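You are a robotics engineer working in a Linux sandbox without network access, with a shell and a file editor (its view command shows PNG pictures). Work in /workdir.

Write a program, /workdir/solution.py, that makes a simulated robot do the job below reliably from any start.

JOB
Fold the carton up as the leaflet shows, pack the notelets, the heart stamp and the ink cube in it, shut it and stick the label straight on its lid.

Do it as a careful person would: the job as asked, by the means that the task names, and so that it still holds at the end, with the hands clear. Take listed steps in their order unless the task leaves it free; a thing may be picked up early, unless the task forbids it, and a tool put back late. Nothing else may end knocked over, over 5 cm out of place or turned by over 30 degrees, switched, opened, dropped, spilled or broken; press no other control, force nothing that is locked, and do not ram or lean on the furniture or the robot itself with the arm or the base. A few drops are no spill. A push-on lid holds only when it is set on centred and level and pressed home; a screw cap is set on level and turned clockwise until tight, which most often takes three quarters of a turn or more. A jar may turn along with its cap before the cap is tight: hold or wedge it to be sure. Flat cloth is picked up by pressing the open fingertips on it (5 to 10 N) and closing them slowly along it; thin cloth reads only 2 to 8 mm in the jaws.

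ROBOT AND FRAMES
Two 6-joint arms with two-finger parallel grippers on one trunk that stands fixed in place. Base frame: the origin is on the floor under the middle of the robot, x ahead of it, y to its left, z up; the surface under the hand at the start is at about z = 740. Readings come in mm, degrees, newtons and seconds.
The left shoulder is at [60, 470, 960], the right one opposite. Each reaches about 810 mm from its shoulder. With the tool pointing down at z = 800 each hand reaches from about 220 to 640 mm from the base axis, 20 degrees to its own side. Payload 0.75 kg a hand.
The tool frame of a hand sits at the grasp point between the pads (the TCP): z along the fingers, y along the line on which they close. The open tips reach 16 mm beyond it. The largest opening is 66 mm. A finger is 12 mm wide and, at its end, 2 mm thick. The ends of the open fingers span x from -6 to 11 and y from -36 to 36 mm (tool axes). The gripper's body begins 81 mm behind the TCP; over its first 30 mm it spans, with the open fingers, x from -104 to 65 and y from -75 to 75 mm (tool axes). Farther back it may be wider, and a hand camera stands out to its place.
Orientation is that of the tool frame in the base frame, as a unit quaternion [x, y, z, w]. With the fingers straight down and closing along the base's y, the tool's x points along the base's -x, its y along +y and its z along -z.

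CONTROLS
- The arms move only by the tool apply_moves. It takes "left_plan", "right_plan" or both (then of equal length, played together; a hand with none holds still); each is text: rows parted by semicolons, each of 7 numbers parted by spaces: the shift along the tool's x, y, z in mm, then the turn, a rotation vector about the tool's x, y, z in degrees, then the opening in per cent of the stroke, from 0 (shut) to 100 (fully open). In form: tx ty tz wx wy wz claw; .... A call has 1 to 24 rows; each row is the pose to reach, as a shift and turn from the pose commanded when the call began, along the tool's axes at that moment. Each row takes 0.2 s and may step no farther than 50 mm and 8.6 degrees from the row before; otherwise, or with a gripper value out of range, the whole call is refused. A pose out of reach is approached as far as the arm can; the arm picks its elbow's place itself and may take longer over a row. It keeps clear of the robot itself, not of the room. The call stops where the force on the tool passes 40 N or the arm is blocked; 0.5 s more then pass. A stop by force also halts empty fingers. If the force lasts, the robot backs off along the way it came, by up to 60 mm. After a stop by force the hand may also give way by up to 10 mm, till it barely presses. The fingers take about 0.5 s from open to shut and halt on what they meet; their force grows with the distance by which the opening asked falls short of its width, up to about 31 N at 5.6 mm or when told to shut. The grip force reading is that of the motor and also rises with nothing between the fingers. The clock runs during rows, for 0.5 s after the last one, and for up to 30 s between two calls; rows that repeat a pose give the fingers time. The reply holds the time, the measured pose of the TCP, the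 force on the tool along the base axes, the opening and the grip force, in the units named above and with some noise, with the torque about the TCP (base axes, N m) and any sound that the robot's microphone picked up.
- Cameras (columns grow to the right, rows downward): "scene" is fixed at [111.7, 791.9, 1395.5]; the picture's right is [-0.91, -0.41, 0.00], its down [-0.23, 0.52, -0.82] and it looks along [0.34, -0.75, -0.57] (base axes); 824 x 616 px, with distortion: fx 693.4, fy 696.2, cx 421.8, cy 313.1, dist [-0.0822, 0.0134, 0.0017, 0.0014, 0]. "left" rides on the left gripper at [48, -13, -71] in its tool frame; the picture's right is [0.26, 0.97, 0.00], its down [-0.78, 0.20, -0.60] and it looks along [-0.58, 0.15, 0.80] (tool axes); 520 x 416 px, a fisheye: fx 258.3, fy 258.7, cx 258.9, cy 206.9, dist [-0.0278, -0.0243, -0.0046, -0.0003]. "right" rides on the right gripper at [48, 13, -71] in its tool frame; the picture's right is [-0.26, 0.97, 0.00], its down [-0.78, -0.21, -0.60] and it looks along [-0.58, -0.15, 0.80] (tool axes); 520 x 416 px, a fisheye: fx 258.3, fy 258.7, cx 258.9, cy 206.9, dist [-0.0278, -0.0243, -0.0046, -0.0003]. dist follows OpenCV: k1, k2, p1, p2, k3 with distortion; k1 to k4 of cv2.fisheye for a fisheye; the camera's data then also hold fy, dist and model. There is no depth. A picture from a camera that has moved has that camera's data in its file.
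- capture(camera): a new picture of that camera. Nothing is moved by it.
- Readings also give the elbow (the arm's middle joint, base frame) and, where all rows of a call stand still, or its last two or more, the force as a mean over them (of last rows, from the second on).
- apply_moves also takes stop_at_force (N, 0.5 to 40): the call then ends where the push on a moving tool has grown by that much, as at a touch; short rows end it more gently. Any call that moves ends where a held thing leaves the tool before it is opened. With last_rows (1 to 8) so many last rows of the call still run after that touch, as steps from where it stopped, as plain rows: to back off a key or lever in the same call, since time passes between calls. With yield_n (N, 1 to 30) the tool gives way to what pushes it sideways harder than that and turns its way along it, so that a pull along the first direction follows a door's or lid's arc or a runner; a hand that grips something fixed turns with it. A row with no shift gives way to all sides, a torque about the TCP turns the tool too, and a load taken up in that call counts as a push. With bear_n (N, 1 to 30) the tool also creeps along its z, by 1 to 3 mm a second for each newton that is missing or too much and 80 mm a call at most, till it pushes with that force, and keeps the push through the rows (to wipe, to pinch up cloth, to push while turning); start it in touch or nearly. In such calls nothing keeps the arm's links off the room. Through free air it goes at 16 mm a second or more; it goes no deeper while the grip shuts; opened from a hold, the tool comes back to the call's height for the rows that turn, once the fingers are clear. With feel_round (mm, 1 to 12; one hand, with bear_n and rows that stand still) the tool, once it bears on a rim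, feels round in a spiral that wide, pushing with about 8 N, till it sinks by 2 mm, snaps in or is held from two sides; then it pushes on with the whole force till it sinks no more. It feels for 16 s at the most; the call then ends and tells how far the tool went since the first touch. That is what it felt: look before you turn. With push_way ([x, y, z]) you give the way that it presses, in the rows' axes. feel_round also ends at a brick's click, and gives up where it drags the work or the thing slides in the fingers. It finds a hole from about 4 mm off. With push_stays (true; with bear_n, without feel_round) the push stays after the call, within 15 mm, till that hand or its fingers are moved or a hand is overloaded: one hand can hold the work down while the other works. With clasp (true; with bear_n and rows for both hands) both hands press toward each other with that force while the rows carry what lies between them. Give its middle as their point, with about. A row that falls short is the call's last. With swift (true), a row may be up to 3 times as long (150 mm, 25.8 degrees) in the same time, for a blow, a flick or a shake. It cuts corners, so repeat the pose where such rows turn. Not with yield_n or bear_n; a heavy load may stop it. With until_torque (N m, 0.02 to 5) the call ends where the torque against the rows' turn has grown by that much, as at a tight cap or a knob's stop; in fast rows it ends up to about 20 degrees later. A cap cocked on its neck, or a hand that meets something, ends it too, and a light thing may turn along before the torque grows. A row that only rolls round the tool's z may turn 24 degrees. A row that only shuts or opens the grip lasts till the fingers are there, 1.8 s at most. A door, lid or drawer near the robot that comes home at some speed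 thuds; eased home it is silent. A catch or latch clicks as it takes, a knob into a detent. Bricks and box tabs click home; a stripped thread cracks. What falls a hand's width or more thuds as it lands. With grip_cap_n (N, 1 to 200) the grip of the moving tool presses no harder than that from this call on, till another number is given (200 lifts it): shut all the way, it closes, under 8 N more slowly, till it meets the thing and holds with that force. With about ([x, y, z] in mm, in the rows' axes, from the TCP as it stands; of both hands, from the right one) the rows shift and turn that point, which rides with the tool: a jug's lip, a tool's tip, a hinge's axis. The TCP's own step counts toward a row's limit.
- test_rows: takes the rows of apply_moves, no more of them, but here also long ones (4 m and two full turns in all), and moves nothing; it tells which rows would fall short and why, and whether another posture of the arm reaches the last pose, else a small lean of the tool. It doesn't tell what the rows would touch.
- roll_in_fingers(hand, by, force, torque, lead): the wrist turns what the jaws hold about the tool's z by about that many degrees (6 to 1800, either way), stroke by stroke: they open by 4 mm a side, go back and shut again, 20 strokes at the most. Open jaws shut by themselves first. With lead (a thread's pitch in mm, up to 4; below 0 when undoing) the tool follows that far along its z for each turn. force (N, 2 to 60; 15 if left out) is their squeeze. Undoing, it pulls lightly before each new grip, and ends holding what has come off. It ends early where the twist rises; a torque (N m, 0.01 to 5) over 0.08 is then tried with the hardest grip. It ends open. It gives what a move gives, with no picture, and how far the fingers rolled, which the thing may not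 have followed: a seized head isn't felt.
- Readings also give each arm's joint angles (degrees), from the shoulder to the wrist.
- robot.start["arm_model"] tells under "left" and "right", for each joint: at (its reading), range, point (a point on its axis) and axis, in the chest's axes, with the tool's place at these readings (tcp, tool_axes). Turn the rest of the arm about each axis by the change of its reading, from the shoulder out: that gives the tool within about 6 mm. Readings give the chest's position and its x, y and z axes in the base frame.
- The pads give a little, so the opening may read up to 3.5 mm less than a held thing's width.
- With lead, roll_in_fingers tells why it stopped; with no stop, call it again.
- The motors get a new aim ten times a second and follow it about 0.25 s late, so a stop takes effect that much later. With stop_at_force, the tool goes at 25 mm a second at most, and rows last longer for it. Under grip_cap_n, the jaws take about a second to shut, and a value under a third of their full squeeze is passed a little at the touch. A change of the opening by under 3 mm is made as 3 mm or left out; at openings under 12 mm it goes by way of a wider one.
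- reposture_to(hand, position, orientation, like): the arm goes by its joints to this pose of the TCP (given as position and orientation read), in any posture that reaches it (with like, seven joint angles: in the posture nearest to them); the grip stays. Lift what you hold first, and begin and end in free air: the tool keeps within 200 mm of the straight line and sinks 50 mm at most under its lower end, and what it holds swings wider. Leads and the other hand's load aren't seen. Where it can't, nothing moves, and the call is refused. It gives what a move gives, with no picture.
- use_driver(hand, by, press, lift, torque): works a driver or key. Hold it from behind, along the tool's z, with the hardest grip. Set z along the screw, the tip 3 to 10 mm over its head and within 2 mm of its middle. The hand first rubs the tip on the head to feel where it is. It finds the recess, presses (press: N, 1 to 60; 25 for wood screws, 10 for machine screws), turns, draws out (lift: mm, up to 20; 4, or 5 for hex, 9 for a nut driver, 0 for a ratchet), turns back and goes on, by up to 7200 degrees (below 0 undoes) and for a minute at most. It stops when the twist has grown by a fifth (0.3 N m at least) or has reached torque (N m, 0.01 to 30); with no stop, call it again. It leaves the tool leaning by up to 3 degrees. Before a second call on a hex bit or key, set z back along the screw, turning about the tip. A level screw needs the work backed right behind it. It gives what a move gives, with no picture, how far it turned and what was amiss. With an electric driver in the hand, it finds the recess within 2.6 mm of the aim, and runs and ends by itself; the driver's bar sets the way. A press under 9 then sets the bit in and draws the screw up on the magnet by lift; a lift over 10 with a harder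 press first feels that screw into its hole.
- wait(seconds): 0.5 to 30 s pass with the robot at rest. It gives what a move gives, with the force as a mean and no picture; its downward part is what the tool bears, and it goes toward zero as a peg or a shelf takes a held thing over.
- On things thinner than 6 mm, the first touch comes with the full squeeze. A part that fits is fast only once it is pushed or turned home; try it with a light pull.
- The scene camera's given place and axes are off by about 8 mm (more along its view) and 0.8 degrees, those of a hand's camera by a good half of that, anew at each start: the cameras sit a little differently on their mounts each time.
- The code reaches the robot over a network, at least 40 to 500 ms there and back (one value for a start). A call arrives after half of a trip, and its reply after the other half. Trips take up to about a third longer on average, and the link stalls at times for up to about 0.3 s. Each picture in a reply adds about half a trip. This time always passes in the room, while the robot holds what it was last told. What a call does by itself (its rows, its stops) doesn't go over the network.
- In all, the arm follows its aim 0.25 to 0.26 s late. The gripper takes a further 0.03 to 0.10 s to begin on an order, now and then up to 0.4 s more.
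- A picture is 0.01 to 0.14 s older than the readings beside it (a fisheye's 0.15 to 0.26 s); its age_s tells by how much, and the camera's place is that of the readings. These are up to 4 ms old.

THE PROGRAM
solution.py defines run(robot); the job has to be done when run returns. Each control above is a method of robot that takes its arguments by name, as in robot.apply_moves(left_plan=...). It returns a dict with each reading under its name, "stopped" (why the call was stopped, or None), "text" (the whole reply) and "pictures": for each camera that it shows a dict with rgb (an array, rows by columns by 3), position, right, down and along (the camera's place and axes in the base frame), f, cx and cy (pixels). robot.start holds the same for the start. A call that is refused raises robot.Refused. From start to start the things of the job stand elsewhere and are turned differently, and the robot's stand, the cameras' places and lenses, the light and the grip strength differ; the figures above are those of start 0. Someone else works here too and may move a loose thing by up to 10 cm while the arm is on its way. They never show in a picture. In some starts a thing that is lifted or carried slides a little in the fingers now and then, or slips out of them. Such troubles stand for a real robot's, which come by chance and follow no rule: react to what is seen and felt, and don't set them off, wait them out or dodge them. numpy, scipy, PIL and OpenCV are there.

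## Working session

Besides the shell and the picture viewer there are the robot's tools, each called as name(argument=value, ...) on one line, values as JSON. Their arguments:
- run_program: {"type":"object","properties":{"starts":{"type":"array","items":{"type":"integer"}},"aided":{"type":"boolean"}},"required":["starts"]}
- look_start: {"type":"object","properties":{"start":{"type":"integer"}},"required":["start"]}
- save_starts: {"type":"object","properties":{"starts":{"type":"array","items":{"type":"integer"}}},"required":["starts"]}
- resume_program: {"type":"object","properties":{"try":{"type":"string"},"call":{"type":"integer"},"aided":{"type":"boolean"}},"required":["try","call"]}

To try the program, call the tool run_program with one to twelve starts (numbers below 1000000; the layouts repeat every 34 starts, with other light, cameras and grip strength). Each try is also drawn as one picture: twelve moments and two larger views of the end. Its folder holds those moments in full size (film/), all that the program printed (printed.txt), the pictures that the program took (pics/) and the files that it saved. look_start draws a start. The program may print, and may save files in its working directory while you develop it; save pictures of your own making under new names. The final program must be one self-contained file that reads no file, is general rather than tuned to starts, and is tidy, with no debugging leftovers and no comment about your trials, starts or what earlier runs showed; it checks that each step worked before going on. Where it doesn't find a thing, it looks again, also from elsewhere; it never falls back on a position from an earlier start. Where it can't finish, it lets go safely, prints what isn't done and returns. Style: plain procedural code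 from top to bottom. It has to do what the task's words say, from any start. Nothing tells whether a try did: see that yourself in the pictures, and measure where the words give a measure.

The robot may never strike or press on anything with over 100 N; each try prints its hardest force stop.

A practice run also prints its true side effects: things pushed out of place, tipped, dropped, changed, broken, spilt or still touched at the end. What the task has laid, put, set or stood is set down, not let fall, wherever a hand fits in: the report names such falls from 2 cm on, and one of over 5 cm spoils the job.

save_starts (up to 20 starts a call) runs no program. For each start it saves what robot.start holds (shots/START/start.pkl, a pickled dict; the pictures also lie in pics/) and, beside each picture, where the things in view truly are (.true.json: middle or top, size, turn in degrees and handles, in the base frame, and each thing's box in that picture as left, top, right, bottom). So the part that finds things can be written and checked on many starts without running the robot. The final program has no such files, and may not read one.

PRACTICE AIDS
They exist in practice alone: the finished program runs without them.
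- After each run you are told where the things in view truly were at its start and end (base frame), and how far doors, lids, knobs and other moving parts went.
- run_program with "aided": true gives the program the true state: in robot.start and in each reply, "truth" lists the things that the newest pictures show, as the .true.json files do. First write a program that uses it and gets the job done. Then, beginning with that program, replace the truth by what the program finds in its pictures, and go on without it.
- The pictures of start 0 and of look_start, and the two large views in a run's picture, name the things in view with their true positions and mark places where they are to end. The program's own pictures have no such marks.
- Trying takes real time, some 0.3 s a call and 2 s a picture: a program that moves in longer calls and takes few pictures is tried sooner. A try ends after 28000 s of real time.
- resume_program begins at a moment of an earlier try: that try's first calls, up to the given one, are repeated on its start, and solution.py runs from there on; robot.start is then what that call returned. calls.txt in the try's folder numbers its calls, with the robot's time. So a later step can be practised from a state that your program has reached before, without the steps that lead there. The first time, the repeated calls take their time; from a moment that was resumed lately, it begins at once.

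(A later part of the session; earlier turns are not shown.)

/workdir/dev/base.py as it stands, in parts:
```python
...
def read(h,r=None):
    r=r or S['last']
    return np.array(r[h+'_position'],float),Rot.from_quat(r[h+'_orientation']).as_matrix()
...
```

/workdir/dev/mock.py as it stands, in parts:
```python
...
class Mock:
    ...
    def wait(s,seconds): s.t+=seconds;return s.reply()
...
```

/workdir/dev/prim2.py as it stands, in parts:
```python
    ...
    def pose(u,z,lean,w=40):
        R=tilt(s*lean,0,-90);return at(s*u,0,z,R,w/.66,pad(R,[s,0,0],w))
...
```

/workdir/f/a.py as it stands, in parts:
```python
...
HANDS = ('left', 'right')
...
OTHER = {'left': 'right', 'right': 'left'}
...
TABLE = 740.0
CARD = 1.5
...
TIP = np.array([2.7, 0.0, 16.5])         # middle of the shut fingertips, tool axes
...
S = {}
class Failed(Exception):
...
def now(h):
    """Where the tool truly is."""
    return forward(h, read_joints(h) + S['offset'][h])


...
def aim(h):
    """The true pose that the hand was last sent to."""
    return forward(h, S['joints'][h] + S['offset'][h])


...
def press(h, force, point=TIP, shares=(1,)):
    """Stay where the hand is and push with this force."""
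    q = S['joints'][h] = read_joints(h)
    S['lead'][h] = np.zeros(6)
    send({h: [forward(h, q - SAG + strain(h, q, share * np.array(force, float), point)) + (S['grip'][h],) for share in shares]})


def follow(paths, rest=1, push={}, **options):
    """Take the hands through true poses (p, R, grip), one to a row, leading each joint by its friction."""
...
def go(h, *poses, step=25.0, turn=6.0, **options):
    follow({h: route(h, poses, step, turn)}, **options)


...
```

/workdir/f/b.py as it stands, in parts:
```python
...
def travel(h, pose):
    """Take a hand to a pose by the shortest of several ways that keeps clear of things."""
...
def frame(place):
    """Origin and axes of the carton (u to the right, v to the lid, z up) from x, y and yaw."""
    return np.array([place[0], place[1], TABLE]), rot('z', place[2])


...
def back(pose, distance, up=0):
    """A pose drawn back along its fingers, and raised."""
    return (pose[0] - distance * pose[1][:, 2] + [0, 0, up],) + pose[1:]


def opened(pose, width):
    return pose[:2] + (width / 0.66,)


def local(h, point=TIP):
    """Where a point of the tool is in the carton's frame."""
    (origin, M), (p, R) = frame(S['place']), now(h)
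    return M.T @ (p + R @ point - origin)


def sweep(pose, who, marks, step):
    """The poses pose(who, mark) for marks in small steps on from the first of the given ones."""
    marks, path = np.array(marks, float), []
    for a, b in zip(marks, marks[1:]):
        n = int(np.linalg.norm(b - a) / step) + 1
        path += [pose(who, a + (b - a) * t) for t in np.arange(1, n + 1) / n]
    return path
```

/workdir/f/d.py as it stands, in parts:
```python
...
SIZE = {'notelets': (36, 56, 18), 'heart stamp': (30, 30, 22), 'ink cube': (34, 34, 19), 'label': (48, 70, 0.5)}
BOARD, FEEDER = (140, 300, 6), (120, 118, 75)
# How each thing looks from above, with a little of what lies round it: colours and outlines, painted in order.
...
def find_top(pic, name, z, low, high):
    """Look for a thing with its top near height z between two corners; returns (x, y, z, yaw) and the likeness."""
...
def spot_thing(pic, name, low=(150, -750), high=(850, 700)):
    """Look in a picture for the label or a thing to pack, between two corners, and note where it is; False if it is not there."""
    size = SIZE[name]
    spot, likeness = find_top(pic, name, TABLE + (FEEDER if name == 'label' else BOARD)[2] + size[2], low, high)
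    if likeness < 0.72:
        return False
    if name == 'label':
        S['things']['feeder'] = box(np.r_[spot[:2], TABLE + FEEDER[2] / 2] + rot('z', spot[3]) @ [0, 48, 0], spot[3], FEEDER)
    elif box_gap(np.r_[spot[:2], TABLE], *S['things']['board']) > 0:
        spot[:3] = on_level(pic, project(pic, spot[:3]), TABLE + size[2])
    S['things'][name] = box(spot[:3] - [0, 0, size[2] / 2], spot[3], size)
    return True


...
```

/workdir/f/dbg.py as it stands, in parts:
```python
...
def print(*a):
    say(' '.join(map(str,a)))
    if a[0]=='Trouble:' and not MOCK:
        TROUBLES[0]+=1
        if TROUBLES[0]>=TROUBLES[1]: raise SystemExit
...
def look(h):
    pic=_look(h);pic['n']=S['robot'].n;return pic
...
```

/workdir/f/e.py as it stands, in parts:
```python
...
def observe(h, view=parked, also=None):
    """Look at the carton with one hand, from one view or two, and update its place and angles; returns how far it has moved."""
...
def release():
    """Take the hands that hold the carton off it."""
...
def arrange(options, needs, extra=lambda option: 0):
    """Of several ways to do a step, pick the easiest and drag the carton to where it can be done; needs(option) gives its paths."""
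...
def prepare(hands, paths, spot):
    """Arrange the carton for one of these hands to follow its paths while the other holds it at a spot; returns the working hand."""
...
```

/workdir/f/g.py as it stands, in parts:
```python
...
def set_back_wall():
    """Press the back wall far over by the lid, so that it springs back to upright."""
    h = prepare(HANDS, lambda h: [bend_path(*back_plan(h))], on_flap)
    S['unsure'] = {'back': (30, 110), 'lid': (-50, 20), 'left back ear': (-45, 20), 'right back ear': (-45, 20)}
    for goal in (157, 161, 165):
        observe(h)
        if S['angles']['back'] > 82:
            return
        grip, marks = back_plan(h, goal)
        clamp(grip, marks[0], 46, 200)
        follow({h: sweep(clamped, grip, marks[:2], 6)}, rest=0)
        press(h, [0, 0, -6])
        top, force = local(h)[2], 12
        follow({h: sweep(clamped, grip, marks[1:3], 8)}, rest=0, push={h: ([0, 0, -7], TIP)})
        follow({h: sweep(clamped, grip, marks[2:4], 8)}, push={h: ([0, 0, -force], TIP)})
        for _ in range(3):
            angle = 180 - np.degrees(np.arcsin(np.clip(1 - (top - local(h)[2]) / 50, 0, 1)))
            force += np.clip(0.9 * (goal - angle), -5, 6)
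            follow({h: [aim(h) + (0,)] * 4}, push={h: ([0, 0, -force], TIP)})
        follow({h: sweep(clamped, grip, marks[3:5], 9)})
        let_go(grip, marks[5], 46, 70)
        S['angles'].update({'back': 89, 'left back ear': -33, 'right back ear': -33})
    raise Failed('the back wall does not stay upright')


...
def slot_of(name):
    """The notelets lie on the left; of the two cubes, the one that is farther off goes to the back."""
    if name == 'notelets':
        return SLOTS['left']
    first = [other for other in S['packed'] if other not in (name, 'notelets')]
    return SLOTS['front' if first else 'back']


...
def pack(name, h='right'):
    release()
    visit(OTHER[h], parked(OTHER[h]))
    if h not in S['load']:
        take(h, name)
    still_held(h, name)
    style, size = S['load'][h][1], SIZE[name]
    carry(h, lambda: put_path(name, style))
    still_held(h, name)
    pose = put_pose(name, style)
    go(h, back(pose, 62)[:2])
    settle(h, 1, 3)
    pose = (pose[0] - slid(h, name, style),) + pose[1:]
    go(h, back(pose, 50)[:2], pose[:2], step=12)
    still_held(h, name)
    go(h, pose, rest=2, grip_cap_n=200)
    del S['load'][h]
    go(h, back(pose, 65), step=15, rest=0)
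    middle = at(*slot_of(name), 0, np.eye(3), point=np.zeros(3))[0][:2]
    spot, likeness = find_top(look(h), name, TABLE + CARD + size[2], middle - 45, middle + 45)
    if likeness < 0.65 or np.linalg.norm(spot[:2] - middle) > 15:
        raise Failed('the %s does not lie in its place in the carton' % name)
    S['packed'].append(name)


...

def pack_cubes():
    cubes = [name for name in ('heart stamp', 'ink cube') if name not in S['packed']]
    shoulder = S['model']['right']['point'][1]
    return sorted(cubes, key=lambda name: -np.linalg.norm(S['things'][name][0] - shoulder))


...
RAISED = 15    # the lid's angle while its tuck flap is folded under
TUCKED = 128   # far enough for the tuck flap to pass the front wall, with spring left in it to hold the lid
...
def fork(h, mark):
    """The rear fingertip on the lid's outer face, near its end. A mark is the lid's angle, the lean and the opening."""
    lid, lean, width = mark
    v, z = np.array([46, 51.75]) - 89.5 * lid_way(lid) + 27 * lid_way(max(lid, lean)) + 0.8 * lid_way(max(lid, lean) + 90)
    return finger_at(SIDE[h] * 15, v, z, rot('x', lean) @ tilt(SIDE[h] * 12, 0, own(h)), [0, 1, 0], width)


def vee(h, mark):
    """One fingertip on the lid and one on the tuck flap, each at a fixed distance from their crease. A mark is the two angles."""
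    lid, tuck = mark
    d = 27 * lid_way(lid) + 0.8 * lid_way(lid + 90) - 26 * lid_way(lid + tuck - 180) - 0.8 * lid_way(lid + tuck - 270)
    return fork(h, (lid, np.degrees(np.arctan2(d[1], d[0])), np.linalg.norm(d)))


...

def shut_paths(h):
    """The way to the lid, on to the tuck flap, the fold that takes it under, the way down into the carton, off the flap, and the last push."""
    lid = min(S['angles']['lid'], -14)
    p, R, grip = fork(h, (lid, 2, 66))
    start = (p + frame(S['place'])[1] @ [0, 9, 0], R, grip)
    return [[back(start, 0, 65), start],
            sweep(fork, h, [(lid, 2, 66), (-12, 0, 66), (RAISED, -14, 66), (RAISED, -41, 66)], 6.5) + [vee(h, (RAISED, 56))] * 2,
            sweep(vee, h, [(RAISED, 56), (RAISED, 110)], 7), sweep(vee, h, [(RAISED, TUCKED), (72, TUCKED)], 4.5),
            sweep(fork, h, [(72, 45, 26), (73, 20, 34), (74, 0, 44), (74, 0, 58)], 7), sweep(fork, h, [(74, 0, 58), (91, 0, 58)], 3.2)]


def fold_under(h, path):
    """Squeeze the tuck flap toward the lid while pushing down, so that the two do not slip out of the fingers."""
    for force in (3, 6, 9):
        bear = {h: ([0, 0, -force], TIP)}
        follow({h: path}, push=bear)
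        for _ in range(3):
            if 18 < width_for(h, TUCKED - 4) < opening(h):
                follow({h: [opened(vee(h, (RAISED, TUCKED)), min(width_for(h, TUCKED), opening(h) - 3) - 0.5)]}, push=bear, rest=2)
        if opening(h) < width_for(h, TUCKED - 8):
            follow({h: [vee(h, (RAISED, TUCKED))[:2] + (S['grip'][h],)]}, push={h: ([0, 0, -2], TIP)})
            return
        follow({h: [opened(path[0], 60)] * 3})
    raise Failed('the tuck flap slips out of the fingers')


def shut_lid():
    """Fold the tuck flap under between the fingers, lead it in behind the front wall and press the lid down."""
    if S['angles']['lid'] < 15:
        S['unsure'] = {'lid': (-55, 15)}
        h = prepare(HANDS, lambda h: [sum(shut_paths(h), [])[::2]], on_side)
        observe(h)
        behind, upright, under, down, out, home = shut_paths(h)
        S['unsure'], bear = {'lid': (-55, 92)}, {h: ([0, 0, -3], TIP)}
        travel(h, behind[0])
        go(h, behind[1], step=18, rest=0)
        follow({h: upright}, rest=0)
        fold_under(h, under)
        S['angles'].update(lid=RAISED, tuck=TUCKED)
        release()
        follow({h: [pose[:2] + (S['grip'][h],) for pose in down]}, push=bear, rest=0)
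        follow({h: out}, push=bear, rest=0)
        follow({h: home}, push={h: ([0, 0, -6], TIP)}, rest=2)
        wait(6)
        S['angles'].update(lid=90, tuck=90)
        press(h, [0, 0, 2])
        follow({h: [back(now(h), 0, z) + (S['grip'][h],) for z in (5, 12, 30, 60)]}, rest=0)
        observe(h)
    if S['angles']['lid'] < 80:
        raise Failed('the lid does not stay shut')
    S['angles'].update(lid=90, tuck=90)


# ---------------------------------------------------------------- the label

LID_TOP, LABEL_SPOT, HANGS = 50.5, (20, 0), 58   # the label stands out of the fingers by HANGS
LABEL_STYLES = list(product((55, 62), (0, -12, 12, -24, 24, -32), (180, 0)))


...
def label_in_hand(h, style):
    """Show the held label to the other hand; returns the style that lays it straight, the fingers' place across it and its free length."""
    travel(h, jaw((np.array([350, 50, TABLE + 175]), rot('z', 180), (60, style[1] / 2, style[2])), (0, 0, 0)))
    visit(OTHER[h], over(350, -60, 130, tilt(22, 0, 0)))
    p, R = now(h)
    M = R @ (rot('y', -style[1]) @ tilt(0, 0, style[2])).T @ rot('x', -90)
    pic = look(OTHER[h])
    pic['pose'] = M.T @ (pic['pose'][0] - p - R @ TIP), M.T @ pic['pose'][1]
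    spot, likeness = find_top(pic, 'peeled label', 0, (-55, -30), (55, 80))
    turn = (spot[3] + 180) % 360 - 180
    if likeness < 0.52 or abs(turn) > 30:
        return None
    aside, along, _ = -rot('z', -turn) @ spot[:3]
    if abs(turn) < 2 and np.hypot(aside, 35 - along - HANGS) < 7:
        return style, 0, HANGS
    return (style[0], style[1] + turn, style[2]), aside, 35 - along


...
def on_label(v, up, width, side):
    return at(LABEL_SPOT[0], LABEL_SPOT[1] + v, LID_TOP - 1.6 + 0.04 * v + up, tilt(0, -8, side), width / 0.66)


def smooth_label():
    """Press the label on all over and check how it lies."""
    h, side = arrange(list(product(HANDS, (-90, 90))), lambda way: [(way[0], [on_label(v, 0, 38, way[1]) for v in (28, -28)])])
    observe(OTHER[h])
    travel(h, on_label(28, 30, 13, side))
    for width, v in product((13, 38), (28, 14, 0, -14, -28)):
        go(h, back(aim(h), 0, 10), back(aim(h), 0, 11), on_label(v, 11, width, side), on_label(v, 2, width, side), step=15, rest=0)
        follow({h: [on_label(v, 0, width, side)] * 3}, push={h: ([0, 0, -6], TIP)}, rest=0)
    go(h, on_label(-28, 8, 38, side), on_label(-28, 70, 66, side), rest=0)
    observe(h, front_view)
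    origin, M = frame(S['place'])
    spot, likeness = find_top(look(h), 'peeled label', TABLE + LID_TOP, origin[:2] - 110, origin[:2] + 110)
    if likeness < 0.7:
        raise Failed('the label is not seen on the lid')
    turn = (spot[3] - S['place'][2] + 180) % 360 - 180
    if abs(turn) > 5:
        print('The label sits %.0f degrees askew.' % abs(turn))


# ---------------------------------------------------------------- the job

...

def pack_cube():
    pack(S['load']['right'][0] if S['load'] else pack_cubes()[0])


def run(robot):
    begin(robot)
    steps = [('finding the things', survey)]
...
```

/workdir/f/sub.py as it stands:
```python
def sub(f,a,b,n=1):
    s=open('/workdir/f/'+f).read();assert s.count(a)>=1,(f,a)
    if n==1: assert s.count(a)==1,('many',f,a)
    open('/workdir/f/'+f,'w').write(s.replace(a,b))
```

```bash
cd /workdir/f; cat > /tmp/ed.py <<'EOF'
import sys; sys.path.insert(0,'/workdir/f')
from sub import sub
sub('d.py', """BOARD, FEEDER =""", """ALIKE = {'notelets': 0.75, 'heart stamp': 0.8, 'ink cube': 0.64, 'label': 0.72}   # the likeness that tells a thing from others
BOARD, FEEDER =""")
sub('d.py', "    if likeness < 0.72:\n", "    if likeness < ALIKE[name]:\n")
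sub('g.py', """find_top(look(h), name, TABLE + CARD + size[2], middle - 45, middle + 45)
    if likeness < 0.65 or""", """find_top(look(h), 'packed ' + name, TABLE + CARD + size[2], middle - 45, middle + 45)
    if likeness < ALIKE[name] or""")
sub('g.py', '''def pack_cubes():
    cubes = [name for name in ('heart stamp', 'ink cube') if name not in S['packed']]
    shoulder = S['model']['right']['point'][1]
    return sorted(cubes, key=lambda name: -np.linalg.norm(S['things'][name][0] - shoulder))
''', '''def pack_cube():
    """Go on with the cube that is under way, or else begin with the one that is farther off."""
    cubes = [name for name in ('heart stamp', 'ink cube') if name not in S['packed']]
    shoulder = S['model']['right']['point'][1]
    pack(max(cubes, key=lambda name: np.linalg.norm(S['things'][name][0] - shoulder) if name in S['things'] else np.inf))
''')
sub('g.py', '''def pack_cube():
    pack(S['load']['right'][0] if S['load'] else pack_cubes()[0])


''', '')
sub('g.py', '''    """The notelets lie on the left; of the two cubes, the one that is farther off goes to the back."""''', '''    """The notelets lie on the left; of the two cubes, the first goes to the back."""''')
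# back wall
sub('g.py', """        top, force = local(h)[2], 12
        follow({h: sweep(clamped, grip, marks[1:3], 8)}, rest=0, push={h: ([0, 0, -7], TIP)})
        follow({h: sweep(clamped, grip, marks[2:4], 8)}, push={h: ([0, 0, -force], TIP)})""",
"""        top, force, M = local(h)[2], 12, frame(S['place'])[1]
        follow({h: sweep(clamped, grip, marks[1:3], 8)}, rest=0, push={h: (M @ [0, -4, -8], TIP)})
        follow({h: sweep(clamped, grip, marks[2:4], 8)}, push={h: (M @ [0, -2, -force], TIP)})""")
# lid
sub('g.py', '''    lid = min(S['angles']['lid'], -14)
    p, R, grip = fork(h, (lid, 2, 66))
    start = (p + frame(S['place'])[1] @ [0, 9, 0], R, grip)
    return [[back(start, 0, 65), start],
            sweep(fork, h, [(lid, 2, 66), (-12, 0, 66), (RAISED, -14, 66), (RAISED, -41, 66)], 6.5) + [vee(h, (RAISED, 56))] * 2,
            sweep(vee, h, [(RAISED, 56), (RAISED, 110)], 7), sweep(vee, h, [(RAISED, TUCKED), (72, TUCKED)], 4.5),
''', '''    lid, raised = min(S['angles']['lid'], -14), raised_lid()
    if raised == RAISED:
        p, R, grip = fork(h, (lid, 2, 66))
        start = (p + frame(S['place'])[1] @ [0, 9, 0], R, grip)
        above, upright = back(start, 0, 65), sweep(fork, h, [(lid, 2, 66), (-12, 0, 66), (RAISED, -14, 66), (RAISED, -41, 66)], 6.5)
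    else:
        start = opened(vee(h, (raised, 56)), 66)
        above, upright = back(start, 50), []
    return [[above, start], upright + [vee(h, (raised, 56))] * 2,
            sweep(vee, h, [(raised, 56), (raised, 110)], 7), sweep(vee, h, [(raised, TUCKED), (72, TUCKED)], 4.5),
''')
sub('g.py', '''def shut_paths(h):''', '''def raised_lid():
    """The angle at which to fold the tuck flap under: a lid that is part way down already stays there."""
    return np.clip(S['angles']['lid'], RAISED, 55)


def shut_paths(h):''')
sub('g.py', '''    for force in (3, 6, 9):
        bear = {h: ([0, 0, -force], TIP)}''', '''    pinched = vee(h, (raised_lid(), TUCKED))
    for force in (3, 6, 9):
        bear = {h: ([0, 0, -force], TIP)}''')
sub('g.py', "opened(vee(h, (RAISED, TUCKED)), min(", "opened(pinched, min(")
sub('g.py', "[vee(h, (RAISED, TUCKED))[:2] + (S['grip'][h],)]", "[pinched[:2] + (S['grip'][h],)]")
a=open('g.py').read()
i=a.index('def shut_lid():');j=a.index('# ---------------------------------------------------------------- the label')
a=a[:i]+'''def shut_lid():
    """Fold the tuck flap under between the fingers, lead it in behind the front wall and press the lid down."""
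    S['unsure'] = {'lid': (-55, 92)}
    if S['angles']['lid'] < 80:
        def paths(h):
            return [sum(shut_paths(h), [])[::2]]
        h = prepare(HANDS, paths, on_side) if raised_lid() == RAISED else arrange(HANDS, lambda h: [(h, paths(h)[0])])
        observe(h)
        behind, upright, under, down, out, home = shut_paths(h)
        travel(h, behind[0])
        go(h, behind[1], step=18, rest=0)
        follow({h: upright}, rest=0)
        if np.linalg.norm(now(h)[0] - aim(h)[0]) > 14:
            raise Failed('the lid does not come up between the fingers')
        fold_under(h, under)
        S['angles'].update(lid=raised_lid(), tuck=TUCKED)
        release()
        bear = {h: ([0, 0, -3], TIP)}
        follow({h: [pose[:2] + (S['grip'][h],) for pose in down]}, push=bear, rest=0)
        follow({h: out}, push=bear, rest=0)
        follow({h: home}, push={h: ([0, 0, -6], TIP)}, rest=2)
        wait(6)
        S['angles'].update(lid=90, tuck=90)
        press(h, [0, 0, 2])
        follow({h: [back(now(h), 0, z) + (S['grip'][h],) for z in (5, 12, 30, 60)]}, rest=0)
        observe(h)
    if S['angles']['lid'] < 80:
        raise Failed('the lid does not stay shut')
    S['angles'].update(lid=90, tuck=90)


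'''+a[j:]
open('g.py','w').write(a)
sub('g.py', '''    if abs(turn) < 2 and np.hypot(aside, 35 - along - HANGS) < 7:
        return style, 0, HANGS
''', '''    if abs(turn) < 2 and abs(35 - along - HANGS) < 7:
        return style, aside - np.clip(aside, -2, 2), HANGS
''')
a=open('g.py').read()
i=a.index('def smooth_label():');j=a.index('# ---------------------------------------------------------------- the job')
a=a[:i]+'''def smooth_path(side):
    """The two ends of the label, and a view of it."""
    return [on_label(28, 0, 38, side), on_label(-28, 0, 38, side), on_label(28 * np.sign(side), 70, 66, side)]


def smooth_label():
    """Press the label on all over and check how it lies."""
    h, side = arrange(list(product(HANDS, (-90, 90))), lambda way: [(way[0], smooth_path(way[1]))])
    observe(OTHER[h])
    travel(h, on_label(28, 30, 13, side))
    for width, v in product((13, 38), (28, 14, 0, -14, -28)):
        go(h, back(aim(h), 0, 10), back(aim(h), 0, 11), on_label(v, 11, width, side), on_label(v, 2, width, side), step=15, rest=0)
        follow({h: [on_label(v, 0, width, side)] * 3}, push={h: ([0, 0, -6], TIP)}, rest=0)
    go(h, on_label(-28, 8, 38, side), on_label(-28, 40, 66, side), smooth_path(side)[-1], rest=0)
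    origin = frame(S['place'])[0]
    spot, likeness = find_top(look(h), 'peeled label', TABLE + LID_TOP, origin[:2] - 110, origin[:2] + 110)
    observe(h)
    if likeness < 0.62:
        raise Failed('the label is not seen on the lid')
    turn = (spot[3] - S['place'][2] + 180) % 360 - 180
    if abs(turn) > 5:
        print('The label sits %.0f degrees askew.' % abs(turn))


'''+a[j:]
open('g.py','w').write(a)
EOF
python3 /tmp/ed.py; grep -n "unsure" e.py | head; cat allmock; cat mock.py | head -40
```

```text
106:        fit = track([pic] + more, before, S['angles'], S['unsure'])
110:                fit = max(fit, track([pic] + more, found, S['angles'], S['unsure']), key=lambda fit: fit[2])
cd /workdir/f; for n in ${@:-$(seq 0 33)}; do echo $n; done | xargs -P2 -I{} sh -c 'OMP_NUM_THREADS=1 OPENBLAS_NUM_THREADS=1 python3 ../dev/mock.py {} > /tmp/mock_{}.txt 2>&1'
python3 - ${@:-$(seq 0 33)} <<'P'
import sys,re
for n in sys.argv[1:]:
    L=open(f'/tmp/mock_{n}.txt').read().splitlines();out=[];k=0
    for l in L:
        if l.startswith('#'):
            k=int(l.split()[0][1:])+1;c=int(re.search(r'cost (\S+)',l)[1].replace('inf','999'))
            if c>5 and k<16 or c>5 and k==20: out.append('#%d:%d'%(k-1,c))
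        elif 'TRAVEL' in l: out.append('#%d T%s'%(k,re.sub('[a-z]{4,} ?','',l[10:]).replace(' ','/')))
        elif 'Trouble' in l and (not out or l[9:40] not in out[-1]): out.append('#%d %s'%(k,l[9:90]))
        elif 'Error' in l or 'could not' in l: out.append(l)
    print(n,'drags',sum('drag ' in l for l in L),L[-1].split('time')[-1],' '.join(out)[:400])
Pcat: mock.py: No such file or directory
```

```bash
cd /workdir/f; cat > /tmp/ed.py <<'EOF'
import sys; sys.path.insert(0,'/workdir/f')
from sub import sub
sub('g.py', """    S['unsure'] = {'lid': (-55, 92)}
    if S['angles']['lid'] < 80:
        def paths(h):
            return [sum(shut_paths(h), [])[::2]]
        h = prepare(HANDS, paths, on_side) if raised_lid() == RAISED else arrange(HANDS, lambda h: [(h, paths(h)[0])])
        observe(h)
""", """    if S['angles']['lid'] < 80:
        S['unsure'] = {'lid': (-55, raised_lid() + 10)}
        paths = {h: lambda h=h: sum(shut_paths(h), [])[::2] for h in HANDS}
        h = prepare(HANDS, lambda h: [paths[h]()], on_side) if raised_lid() == RAISED else arrange(HANDS, lambda h: [(h, paths[h]())])
        observe(h)
        S['unsure'] = {'lid': (-55, 92)}
""")
sub('g.py', """        paths = {h: lambda h=h: sum(shut_paths(h), [])[::2] for h in HANDS}
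        h = prepare(HANDS, lambda h: [paths[h]()], on_side) if raised_lid() == RAISED else arrange(HANDS, lambda h: [(h, paths[h]())])
""", """        if raised_lid() == RAISED:
            h = prepare(HANDS, lambda h: [sum(shut_paths(h), [])[::2]], on_side)
        else:
            h = arrange(HANDS, lambda h: [(h, sum(shut_paths(h), [])[::2])])
""")
EOF
python3 /tmp/ed.py; ./b "HIGH=140;TROUBLES[1]=99;QUIET=True"; time ./allmock 0 1 2 6 10 11
```

```text
0 drags 7  1172 calls 682 
1 drags 6  1174 calls 673 
2 drags 9  1233 calls 713 
6 drags 6  1163 calls 669 
10 drags 10  1304 calls 732 
11 drags 7  1195 calls 686 
real	1m3.919s
user	2m1.966s
sys	0m2.339s
```

```bash
cd /workdir; tail -2 solution.py | cut -c1-120; ls runs | tail -3; grep -c "" solution.py; grep -n "raised_lid\|ALIKE" f/?.py | wc -l
```

```text
    r=_width_for(h,t);say('   width for %d: %.1f now %.1f'%(t,r,opening(h)),False);return r
HIGH=140;TROUBLES[1]=99;QUIET=True
077_start121
077_start122
077_start124
2201
9
```

run_program(starts=[136,137,138,142,146,147,148,149,152,153,157,159], aided=false)

```text
start 136: the program ran to its end; ended at 1358 s after 767 calls; force stops 0; side effects: none; picture: runs/078_start136/film.png
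truly, at the start (base frame, mm): carton middle [304.0, 48.0, 741.0], turned -75.0 degrees; notelets middle [573.0, -256.0, 755.0], turned 103.0 degrees; carton inside top [308.0, 49.0, 742.0], turned -75.0 degrees; heart stamp middle [482.0, -260.0, 757.0], turned 92.0 degrees; ink cube middle [406.0, -288.0, 755.0], turned 105.0 degrees; label middle [405.0, 385.0, 815.0], turned -53.0 degrees; carton right inner wall middle [345.0, -101.0, 741.0], turned to -0.0 degrees (shut 90.0, open 0.0); carton right wall top middle [338.0, -76.0, 741.0], turned to -0.0 degrees (shut 90.0, open 0.0); carton right outer wall middle [331.0, -49.0, 741.0], turned to -0.0 degrees (shut 90.0, open 0.0); carton right front ear middle [262.0, -60.0, 741.0], turned to -0.0 degrees (shut 90.0, open 0.0); carton right back ear middle [395.0, -23.0, 741.0], turned to 0.0 degrees (shut 90.0, open 0.0); carton left outer wall middle [277.0, 145.0, 741.0], turned to -0.0 degrees (shut 90.0, open 0.0); carton front wall middle [236.0, 29.0, 741.0], turned to 0.0 degrees (shut 90.0, open 0.0); carton left front ear middle [212.0, 119.0, 741.0], turned to -0.0 degrees (shut 90.0, open 0.0); carton left wall top middle [270.0, 172.0, 741.0], turned to -0.0 degrees (shut 90.0, open 0.0); carton right lid wing middle [464.0, 3.0, 741.0], turned to 0.0 degrees (shut 90.0, open 0.0)
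truly, at the end (base frame, mm): carton inside top [382.0, 73.0, 742.0], turned -72.0 degrees; label middle [383.0, 51.0, 790.0], turned -73.0 degrees; label feeder middle [443.0, 414.0, 777.0], turned -53.0 degrees; carton left wall top middle [355.0, 142.0, 791.0], turned to 95.7 degrees (shut 90.0, open 0.0); carton left outer wall middle [355.0, 144.0, 766.0], turned to 89.5 degrees (shut 90.0, open 0.0); carton left lid wing middle [357.0, 136.0, 771.0], turned to 88.8 degrees (shut 90.0, open 0.0); carton left inner wall middle [356.0, 139.0, 766.0], turned to 83.5 degrees (shut 90.0, open 0.0); gift box parts board middle [489.0, -269.0, 743.0], turned 99.0 degrees; carton lid middle [378.0, 72.0, 789.0], turned to 91.4 degrees (shut 90.0, open 0.0); carton back wall middle [421.0, 85.0, 766.0], turned to 91.2 degrees (shut 90.0, open 0.0); carton tuck flap middle [336.0, 58.0, 765.0], turned to 88.1 degrees (shut 90.0, open 0.0); carton front wall middle [334.0, 57.0, 766.0], turned to 89.3 degrees (shut 90.0, open 0.0); carton right wall top middle [400.0, 1.0, 791.0], turned to 88.4 degrees (shut 90.0, open 0.0); carton right lid wing middle [398.0, 7.0, 771.0], turned to 88.8 degrees (shut 90.0, open 0.0); carton right inner wall middle [400.0, 4.0, 767.0], turned to 90.8 degrees (shut 90.0, open 0.0); carton right outer wall middle [401.0, -1.0, 766.0], turned to 89.4 degrees (shut 90.0, open 0.0)
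truly, parts that move: carton right inner wall turns from 90 (shut) to 0 (open) degrees: -0 at the start, -0 to 106 on the way, 90.8 at the end; carton right wall top turns from 90 (shut) to 0 (open) degrees: -0 at the start, -2.7 to 103 on the way, 88.4 at the end; carton right outer wall turns from 90 (shut) to 0 (open) degrees: -0 at the start, -11.5 to 90.5 on the way, 89.4 at the end; carton right front ear turns from 90 (shut) to 0 (open) degrees: -0 at the start, -47 to 144.8 on the way, 89.4 at the end; carton right back ear turns from 90 (shut) to 0 (open) degrees: 0 at the start, -57.3 to 148.1 on the way, 89.4 at the end; carton left outer wall turns from 90 (shut) to 0 (open) degrees: -0 at the start, -14.4 to 90.6 on the way, 89.5 at the end; carton front wall turns from 90 (shut) to 0 (open) degrees: 0 at the start, -1.2 to 159 on the way, 89.3 at the end; carton left front ear turns from 90 (shut) to 0 (open) degrees: -0 at the start, -47.7 to 142.7 on the way, 89.4 at the end
Trouble: the lid does not come up between the fingers
end call 767 t 1358

start 137: the program ran to its end; ended at 1289 s after 735 calls; force stops 0; side effects: none; picture: runs/078_start137/film.png
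truly, at the start (base frame, mm): carton middle [343.0, -11.0, 741.0], turned -101.0 degrees; notelets middle [610.0, -423.0, 755.0], turned 49.0 degrees; carton inside top [347.0, -12.0, 742.0], turned -101.0 degrees; heart stamp middle [553.0, -353.0, 757.0], turned 38.0 degrees; ink cube middle [486.0, -307.0, 755.0], turned 51.0 degrees; label middle [391.0, 384.0, 815.0], turned -68.0 degrees; carton left front ear middle [293.0, 93.0, 741.0], turned to -0.0 degrees (shut 90.0, open 0.0); carton front wall middle [274.0, 2.0, 741.0], turned to 0.0 degrees (shut 90.0, open 0.0); carton left outer wall middle [363.0, 88.0, 741.0], turned to -0.0 degrees (shut 90.0, open 0.0); carton left wall top middle [368.0, 115.0, 741.0], turned to -0.0 degrees (shut 90.0, open 0.0); carton left inner wall middle [373.0, 141.0, 741.0], turned to -0.0 degrees (shut 90.0, open 0.0); gift box parts board middle [549.0, -363.0, 743.0], turned 45.0 degrees; carton right inner wall middle [314.0, -163.0, 741.0], turned to -0.0 degrees (shut 90.0, open 0.0); carton left back ear middle [429.0, 67.0, 741.0], turned to 0.0 degrees (shut 90.0, open 0.0); carton right front ear middle [258.0, -89.0, 741.0], turned to -0.0 degrees (shut 90.0, open 0.0); carton back wall middle [413.0, -25.0, 741.0], turned to -0.0 degrees (shut 90.0, open 0.0)
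truly, at the end (base frame, mm): carton inside top [401.0, 70.0, 742.0], turned -65.0 degrees; label middle [407.0, 53.0, 790.0], turned -64.0 degrees; label feeder middle [436.0, 403.0, 777.0], turned -68.0 degrees; carton left wall top middle [366.0, 135.0, 791.0], turned to 95.6 degrees (shut 90.0, open 0.0); carton left outer wall middle [365.0, 137.0, 766.0], turned to 89.5 degrees (shut 90.0, open 0.0); carton left lid wing middle [368.0, 129.0, 771.0], turned to 88.8 degrees (shut 90.0, open 0.0); carton left inner wall middle [367.0, 132.0, 766.0], turned to 83.5 degrees (shut 90.0, open 0.0); carton lid middle [398.0, 68.0, 789.0], turned to 91.5 degrees (shut 90.0, open 0.0); carton back wall middle [439.0, 88.0, 766.0], turned to 91.2 degrees (shut 90.0, open 0.0); gift box parts board middle [549.0, -363.0, 743.0], turned 45.0 degrees; carton tuck flap middle [358.0, 49.0, 765.0], turned to 88.0 degrees (shut 90.0, open 0.0); carton front wall middle [356.0, 48.0, 766.0], turned to 89.3 degrees (shut 90.0, open 0.0); carton right wall top middle [429.0, 1.0, 791.0], turned to 89.6 degrees (shut 90.0, open 0.0); carton right lid wing middle [427.0, 7.0, 771.0], turned to 88.8 degrees (shut 90.0, open 0.0); carton right inner wall middle [428.0, 4.0, 767.0], turned to 89.5 degrees (shut 90.0, open 0.0); carton right outer wall middle [430.0, -1.0, 766.0], turned to 89.4 degrees (shut 90.0, open 0.0)
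truly, parts that move: carton left front ear turns from 90 (shut) to 0 (open) degrees: -0 at the start, -42.3 to 142.8 on the way, 89.4 at the end; carton front wall turns from 90 (shut) to 0 (open) degrees: 0 at the start, -2.2 to 157.3 on the way, 89.3 at the end; carton left outer wall turns from 90 (shut) to 0 (open) degrees: -0 at the start, -11.9 to 90.5 on the way, 89.5 at the end; carton left wall top turns from 90 (shut) to 0 (open) degrees: -0 at the start, -2.6 to 98.2 on the way, 95.6 at the end; carton left inner wall turns from 90 (shut) to 0 (open) degrees: -0 at the start, -0 to 106.5 on the way, 83.5 at the end; carton right inner wall turns from 90 (shut) to 0 (open) degrees: -0 at the start, -0 to 106.4 on the way, 89.5 at the end; carton left back ear turns from 90 (shut) to 0 (open) degrees: 0 at the start, -70.1 to 146.6 on the way, 89.4 at the end; carton right front ear turns from 90 (shut) to 0 (open) degrees: -0 at the start, -41.7 to 142 on the way, 89.4 at the end
Trouble: the lid does not come up between the fingers
end call 735 t 1289

start 138: the program ran to its end; ended at 1462 s after 813 calls; force stops 0; side effects: none; picture: runs/078_start138/film.png
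truly, at the start (base frame, mm): carton middle [336.0, 22.0, 741.0], turned -76.0 degrees; notelets middle [473.0, -409.0, 755.0], turned 94.0 degrees; carton inside top [340.0, 22.0, 742.0], turned -76.0 degrees; heart stamp middle [383.0, -399.0, 757.0], turned 83.0 degrees; ink cube middle [303.0, -415.0, 755.0], turned 96.0 degrees; label middle [336.0, 293.0, 815.0], turned -118.0 degrees; gift box parts board middle [388.0, -409.0, 743.0], turned 90.0 degrees; carton front wall middle [267.0, 5.0, 741.0], turned to 0.0 degrees (shut 90.0, open 0.0); carton left front ear middle [247.0, 95.0, 741.0], turned to -0.0 degrees (shut 90.0, open 0.0); carton right front ear middle [291.0, -85.0, 741.0], turned to -0.0 degrees (shut 90.0, open 0.0); carton right inner wall middle [373.0, -129.0, 741.0], turned to -0.0 degrees (shut 90.0, open 0.0); carton left outer wall middle [312.0, 120.0, 741.0], turned to -0.0 degrees (shut 90.0, open 0.0); carton right outer wall middle [360.0, -77.0, 741.0], turned to -0.0 degrees (shut 90.0, open 0.0); carton back wall middle [405.0, 38.0, 741.0], turned to -0.0 degrees (shut 90.0, open 0.0); carton left wall top middle [306.0, 146.0, 741.0], turned to -0.0 degrees (shut 90.0, open 0.0); carton right wall top middle [366.0, -103.0, 741.0], turned to -0.0 degrees (shut 90.0, open 0.0)
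truly, at the end (base frame, mm): carton middle [417.0, -204.0, 741.0], turned -71.0 degrees; notelets middle [414.0, -177.0, 751.0], turned -70.0 degrees; carton inside top [421.0, -202.0, 742.0], turned -71.0 degrees; heart stamp middle [445.0, -222.0, 753.0], turned -161.0 degrees; ink cube middle [303.0, -415.0, 755.0], turned 96.0 degrees; label middle [336.0, 293.0, 815.0], turned -118.0 degrees; carton right lid wing middle [497.0, -250.0, 838.0], turned to 83.0 degrees (shut 90.0, open 0.0); carton tuck flap middle [504.0, -173.0, 881.0], turned to 63.8 degrees (shut 90.0, open 0.0); label feeder middle [378.0, 270.0, 777.0], turned -118.0 degrees; carton right wall top middle [441.0, -273.0, 791.0], turned to 88.2 degrees (shut 90.0, open 0.0); carton lid middle [487.0, -179.0, 826.0], turned to -37.7 degrees (shut 90.0, open 0.0); carton front wall middle [373.0, -219.0, 766.0], turned to 89.7 degrees (shut 90.0, open 0.0); carton right inner wall middle [440.0, -271.0, 767.0], turned to 91.0 degrees (shut 90.0, open 0.0); carton right outer wall middle [442.0, -276.0, 766.0], turned to 89.4 degrees (shut 90.0, open 0.0); carton left lid wing middle [451.0, -118.0, 838.0], turned to 83.3 degrees (shut 90.0, open 0.0); carton left wall top middle [393.0, -134.0, 791.0], turned to 84.3 degrees (shut 90.0, open 0.0)
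truly, parts that move: carton front wall turns from 90 (shut) to 0 (open) degrees: 0 at the start, -1.4 to 153.6 on the way, 89.7 at the end; carton left front ear turns from 90 (shut) to 0 (open) degrees: -0 at the start, -27.6 to 142.7 on the way, 89.4 at the end; carton right front ear turns from 90 (shut) to 0 (open) degrees: -0 at the start, -28.4 to 143 on the way, 89.4 at the end; carton right inner wall turns from 90 (shut) to 0 (open) degrees: -0 at the start, -0 to 106.6 on the way, 91 at the end; carton left outer wall turns from 90 (shut) to 0 (open) degrees: -0 at the start, -12 to 89.8 on the way, 89.5 at the end; carton right outer wall turns from 90 (shut) to 0 (open) degrees: -0 at the start, -11.6 to 90.6 on the way, 89.4 at the end; carton back wall turns from 90 (shut) to 0 (open) degrees: -0 at the start, -0 to 98.4 on the way, 89.7 at the end; carton left wall top turns from 90 (shut) to 0 (open) degrees: -0 at the start, -2.1 to 88.3 on the way, 84.3 at the end
Trouble: the notelets has been moved
Trouble: the heart stamp does not lie in its place in the carton
Trouble: the heart stamp is not where it was
Trouble: the heart stamp has been moved
Trouble: the heart stamp has been moved
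Trouble: the heart stamp has been moved
Not done: packing the first cube; packing the second cube; shutting the lid; sticking the label on; pressing t
end call 813 t 1462

start 142: the program ran to its end; ended at 1296 s after 724 calls; force stops 0; side effects: none; picture: runs/078_start142/film.png
truly, at the start (base frame, mm): carton middle [322.0, 152.0, 741.0], turned -78.0 degrees; notelets middle [439.0, -303.0, 755.0], turned 73.0 degrees; carton inside top [326.0, 153.0, 742.0], turned -78.0 degrees; heart stamp middle [359.0, -261.0, 757.0], turned 62.0 degrees; ink cube middle [279.0, -245.0, 755.0], turned 75.0 degrees; label middle [357.0, 411.0, 815.0], turned -53.0 degrees; carton right outer wall middle [344.0, 53.0, 741.0], turned to -0.0 degrees (shut 90.0, open 0.0); carton back wall middle [392.0, 167.0, 741.0], turned to -0.0 degrees (shut 90.0, open 0.0); carton right back ear middle [410.0, 76.0, 741.0], turned to 0.0 degrees (shut 90.0, open 0.0); carton right wall top middle [350.0, 27.0, 741.0], turned to -0.0 degrees (shut 90.0, open 0.0); carton front wall middle [253.0, 137.0, 741.0], turned to 0.0 degrees (shut 90.0, open 0.0); carton right front ear middle [275.0, 46.0, 741.0], turned to -0.0 degrees (shut 90.0, open 0.0); carton right inner wall middle [356.0, 1.0, 741.0], turned to -0.0 degrees (shut 90.0, open 0.0); carton lid middle [460.0, 182.0, 741.0], turned to -0.0 degrees (shut 90.0, open 0.0); carton left outer wall middle [301.0, 251.0, 741.0], turned to -0.0 degrees (shut 90.0, open 0.0); carton right lid wing middle [479.0, 99.0, 741.0], turned to 0.0 degrees (shut 90.0, open 0.0)
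truly, at the end (base frame, mm): carton inside top [387.0, 27.0, 742.0], turned -70.0 degrees; label middle [392.0, 7.0, 790.0], turned -71.0 degrees; label feeder middle [395.0, 440.0, 777.0], turned -53.0 degrees; gift box parts board middle [360.0, -272.0, 743.0], turned 69.0 degrees; carton left wall top middle [359.0, 95.0, 791.0], turned to 88.6 degrees (shut 90.0, open 0.0); carton left outer wall middle [358.0, 97.0, 766.0], turned to 89.4 degrees (shut 90.0, open 0.0); carton left lid wing middle [361.0, 89.0, 771.0], turned to 88.8 degrees (shut 90.0, open 0.0); carton left inner wall middle [360.0, 92.0, 767.0], turned to 90.6 degrees (shut 90.0, open 0.0); carton right wall top middle [408.0, -44.0, 791.0], turned to 90.6 degrees (shut 90.0, open 0.0); carton lid middle [384.0, 25.0, 789.0], turned to 91.5 degrees (shut 90.0, open 0.0); carton right outer wall middle [409.0, -46.0, 766.0], turned to 89.4 degrees (shut 90.0, open 0.0); carton right lid wing middle [406.0, -39.0, 771.0], turned to 88.8 degrees (shut 90.0, open 0.0); carton right inner wall middle [407.0, -41.0, 767.0], turned to 88.6 degrees (shut 90.0, open 0.0); carton back wall middle [426.0, 41.0, 766.0], turned to 91.2 degrees (shut 90.0, open 0.0); carton tuck flap middle [342.0, 11.0, 765.0], turned to 88.0 degrees (shut 90.0, open 0.0); carton front wall middle [340.0, 10.0, 766.0], turned to 89.3 degrees (shut 90.0, open 0.0)
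truly, parts that move: carton right outer wall turns from 90 (shut) to 0 (open) degrees: -0 at the start, -11.7 to 90.5 on the way, 89.4 at the end; carton back wall turns from 90 (shut) to 0 (open) degrees: -0 at the start, -0 to 99.7 on the way, 91.2 at the end; carton right back ear turns from 90 (shut) to 0 (open) degrees: 0 at the start, -68.4 to 148.2 on the way, 89.4 at the end; carton right wall top turns from 90 (shut) to 0 (open) degrees: -0 at the start, -1.7 to 103.3 on the way, 90.6 at the end; carton front wall turns from 90 (shut) to 0 (open) degrees: 0 at the start, -1.6 to 154.6 on the way, 89.3 at the end; carton right front ear turns from 90 (shut) to 0 (open) degrees: -0 at the start, -31.1 to 143.3 on the way, 89.4 at the end; carton right inner wall turns from 90 (shut) to 0 (open) degrees: -0 at the start, -0 to 106.9 on the way, 88.6 at the end; carton lid turns from 90 (shut) to 0 (open) degrees: -0 at the start, -72 to 91.5 on the way, 91.5 at the end
end call 724 t 1296

start 146: the program ran to its end; ended at 1422 s after 804 calls; force stops 0; side effects: none; picture: runs/078_start146/film.png
truly, at the start (base frame, mm): carton middle [375.0, -50.0, 741.0], turned -90.0 degrees; notelets middle [627.0, -428.0, 755.0], turned 79.0 degrees; carton inside top [379.0, -50.0, 742.0], turned -90.0 degrees; heart stamp middle [543.0, -394.0, 757.0], turned 68.0 degrees; ink cube middle [462.0, -387.0, 755.0], turned 81.0 degrees; label middle [340.0, 271.0, 815.0], turned -97.0 degrees; carton left front ear middle [305.0, 42.0, 741.0], turned to -0.0 degrees (shut 90.0, open 0.0); carton front wall middle [304.0, -51.0, 741.0], turned to 0.0 degrees (shut 90.0, open 0.0); carton left outer wall middle [374.0, 51.0, 741.0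], turned to -0.0 degrees (shut 90.0, open 0.0); carton left wall top middle [374.0, 78.0, 741.0], turned to -0.0 degrees (shut 90.0, open 0.0); carton left inner wall middle [374.0, 104.0, 741.0], turned to -0.0 degrees (shut 90.0, open 0.0); carton right front ear middle [306.0, -144.0, 741.0], turned to -0.0 degrees (shut 90.0, open 0.0); carton left back ear middle [444.0, 43.0, 741.0], turned to 0.0 degrees (shut 90.0, open 0.0); carton back wall middle [446.0, -50.0, 741.0], turned to -0.0 degrees (shut 90.0, open 0.0); carton right outer wall middle [375.0, -151.0, 741.0], turned to -0.0 degrees (shut 90.0, open 0.0); carton right wall top middle [375.0, -179.0, 741.0], turned to -0.0 degrees (shut 90.0, open 0.0)
truly, at the end (base frame, mm): carton inside top [394.0, 31.0, 742.0], turned -100.0 degrees; label middle [388.0, 11.0, 790.0], turned -100.0 degrees; label feeder middle [387.0, 265.0, 777.0], turned -98.0 degrees; carton left wall top middle [403.0, 104.0, 791.0], turned to 82.8 degrees (shut 90.0, open 0.0); carton left outer wall middle [403.0, 106.0, 766.0], turned to 89.5 degrees (shut 90.0, open 0.0); carton left inner wall middle [402.0, 101.0, 767.0], turned to 96.3 degrees (shut 90.0, open 0.0); carton right wall top middle [377.0, -41.0, 791.0], turned to 87.6 degrees (shut 90.0, open 0.0); gift box parts board middle [546.0, -405.0, 743.0], turned 75.0 degrees; carton lid middle [390.0, 31.0, 789.0], turned to 91.4 degrees (shut 90.0, open 0.0); carton front wall middle [344.0, 39.0, 766.0], turned to 89.3 degrees (shut 90.0, open 0.0); carton tuck flap middle [346.0, 39.0, 765.0], turned to 88.1 degrees (shut 90.0, open 0.0); carton right outer wall middle [376.0, -44.0, 766.0], turned to 89.5 degrees (shut 90.0, open 0.0); carton right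 lid wing middle [378.0, -36.0, 771.0], turned to 88.8 degrees (shut 90.0, open 0.0); carton right inner wall middle [377.0, -39.0, 767.0], turned to 91.5 degrees (shut 90.0, open 0.0); carton back wall middle [434.0, 23.0, 766.0], turned to 91.2 degrees (shut 90.0, open 0.0)
truly, parts that move: carton left front ear turns from 90 (shut) to 0 (open) degrees: -0 at the start, -35.4 to 140.5 on the way, 89.4 at the end; carton front wall turns from 90 (shut) to 0 (open) degrees: 0 at the start, -1.5 to 155.5 on the way, 89.3 at the end; carton left outer wall turns from 90 (shut) to 0 (open) degrees: -0 at the start, -14.9 to 90.5 on the way, 89.5 at the end; carton left wall top turns from 90 (shut) to 0 (open) degrees: -0 at the start, -2.2 to 89.6 on the way, 82.8 at the end; carton left inner wall turns from 90 (shut) to 0 (open) degrees: -0 at the start, -0 to 108.7 on the way, 96.3 at the end; carton right front ear turns from 90 (shut) to 0 (open) degrees: -0 at the start, -36.3 to 139.5 on the way, 89.4 at the end; carton left back ear turns from 90 (shut) to 0 (open) degrees: 0 at the start, -71.7 to 147.3 on the way, 89.4 at the end; carton back wall turns from 90 (shut) to 0 (open) degrees: -0 at the start, -0 to 98 on the way, 91.2 at the end
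Trouble: the left hand does not reach [440.  31. 955.]
end call 804 t 1422

start 147: the program ran to its end; ended at 1451 s after 745 calls; force stops 0; side effects: none; picture: runs/078_start147/film.png
truly, at the start (base frame, mm): carton middle [362.0, 33.0, 741.0], turned -90.0 degrees; notelets middle [407.0, -319.0, 755.0], turned -87.0 degrees; carton inside top [366.0, 33.0, 742.0], turned -90.0 degrees; heart stamp middle [497.0, -330.0, 757.0], turned -98.0 degrees; ink cube middle [577.0, -316.0, 755.0], turned -85.0 degrees; label middle [378.0, 384.0, 815.0], turned -123.0 degrees; carton left outer wall middle [362.0, 134.0, 741.0], turned to -0.0 degrees (shut 90.0, open 0.0); carton left front ear middle [292.0, 126.0, 741.0], turned to -0.0 degrees (shut 90.0, open 0.0); carton front wall middle [291.0, 33.0, 741.0], turned to 0.0 degrees (shut 90.0, open 0.0); carton left wall top middle [362.0, 162.0, 741.0], turned to -0.0 degrees (shut 90.0, open 0.0); carton left back ear middle [431.0, 126.0, 741.0], turned to 0.0 degrees (shut 90.0, open 0.0); carton back wall middle [433.0, 33.0, 741.0], turned to -0.0 degrees (shut 90.0, open 0.0); carton left inner wall middle [362.0, 188.0, 741.0], turned to -0.0 degrees (shut 90.0, open 0.0); carton right inner wall middle [362.0, -122.0, 741.0], turned to -0.0 degrees (shut 90.0, open 0.0); gift box parts board middle [492.0, -320.0, 743.0], turned -91.0 degrees; carton right wall top middle [362.0, -95.0, 741.0], turned to -0.0 degrees (shut 90.0, open 0.0)
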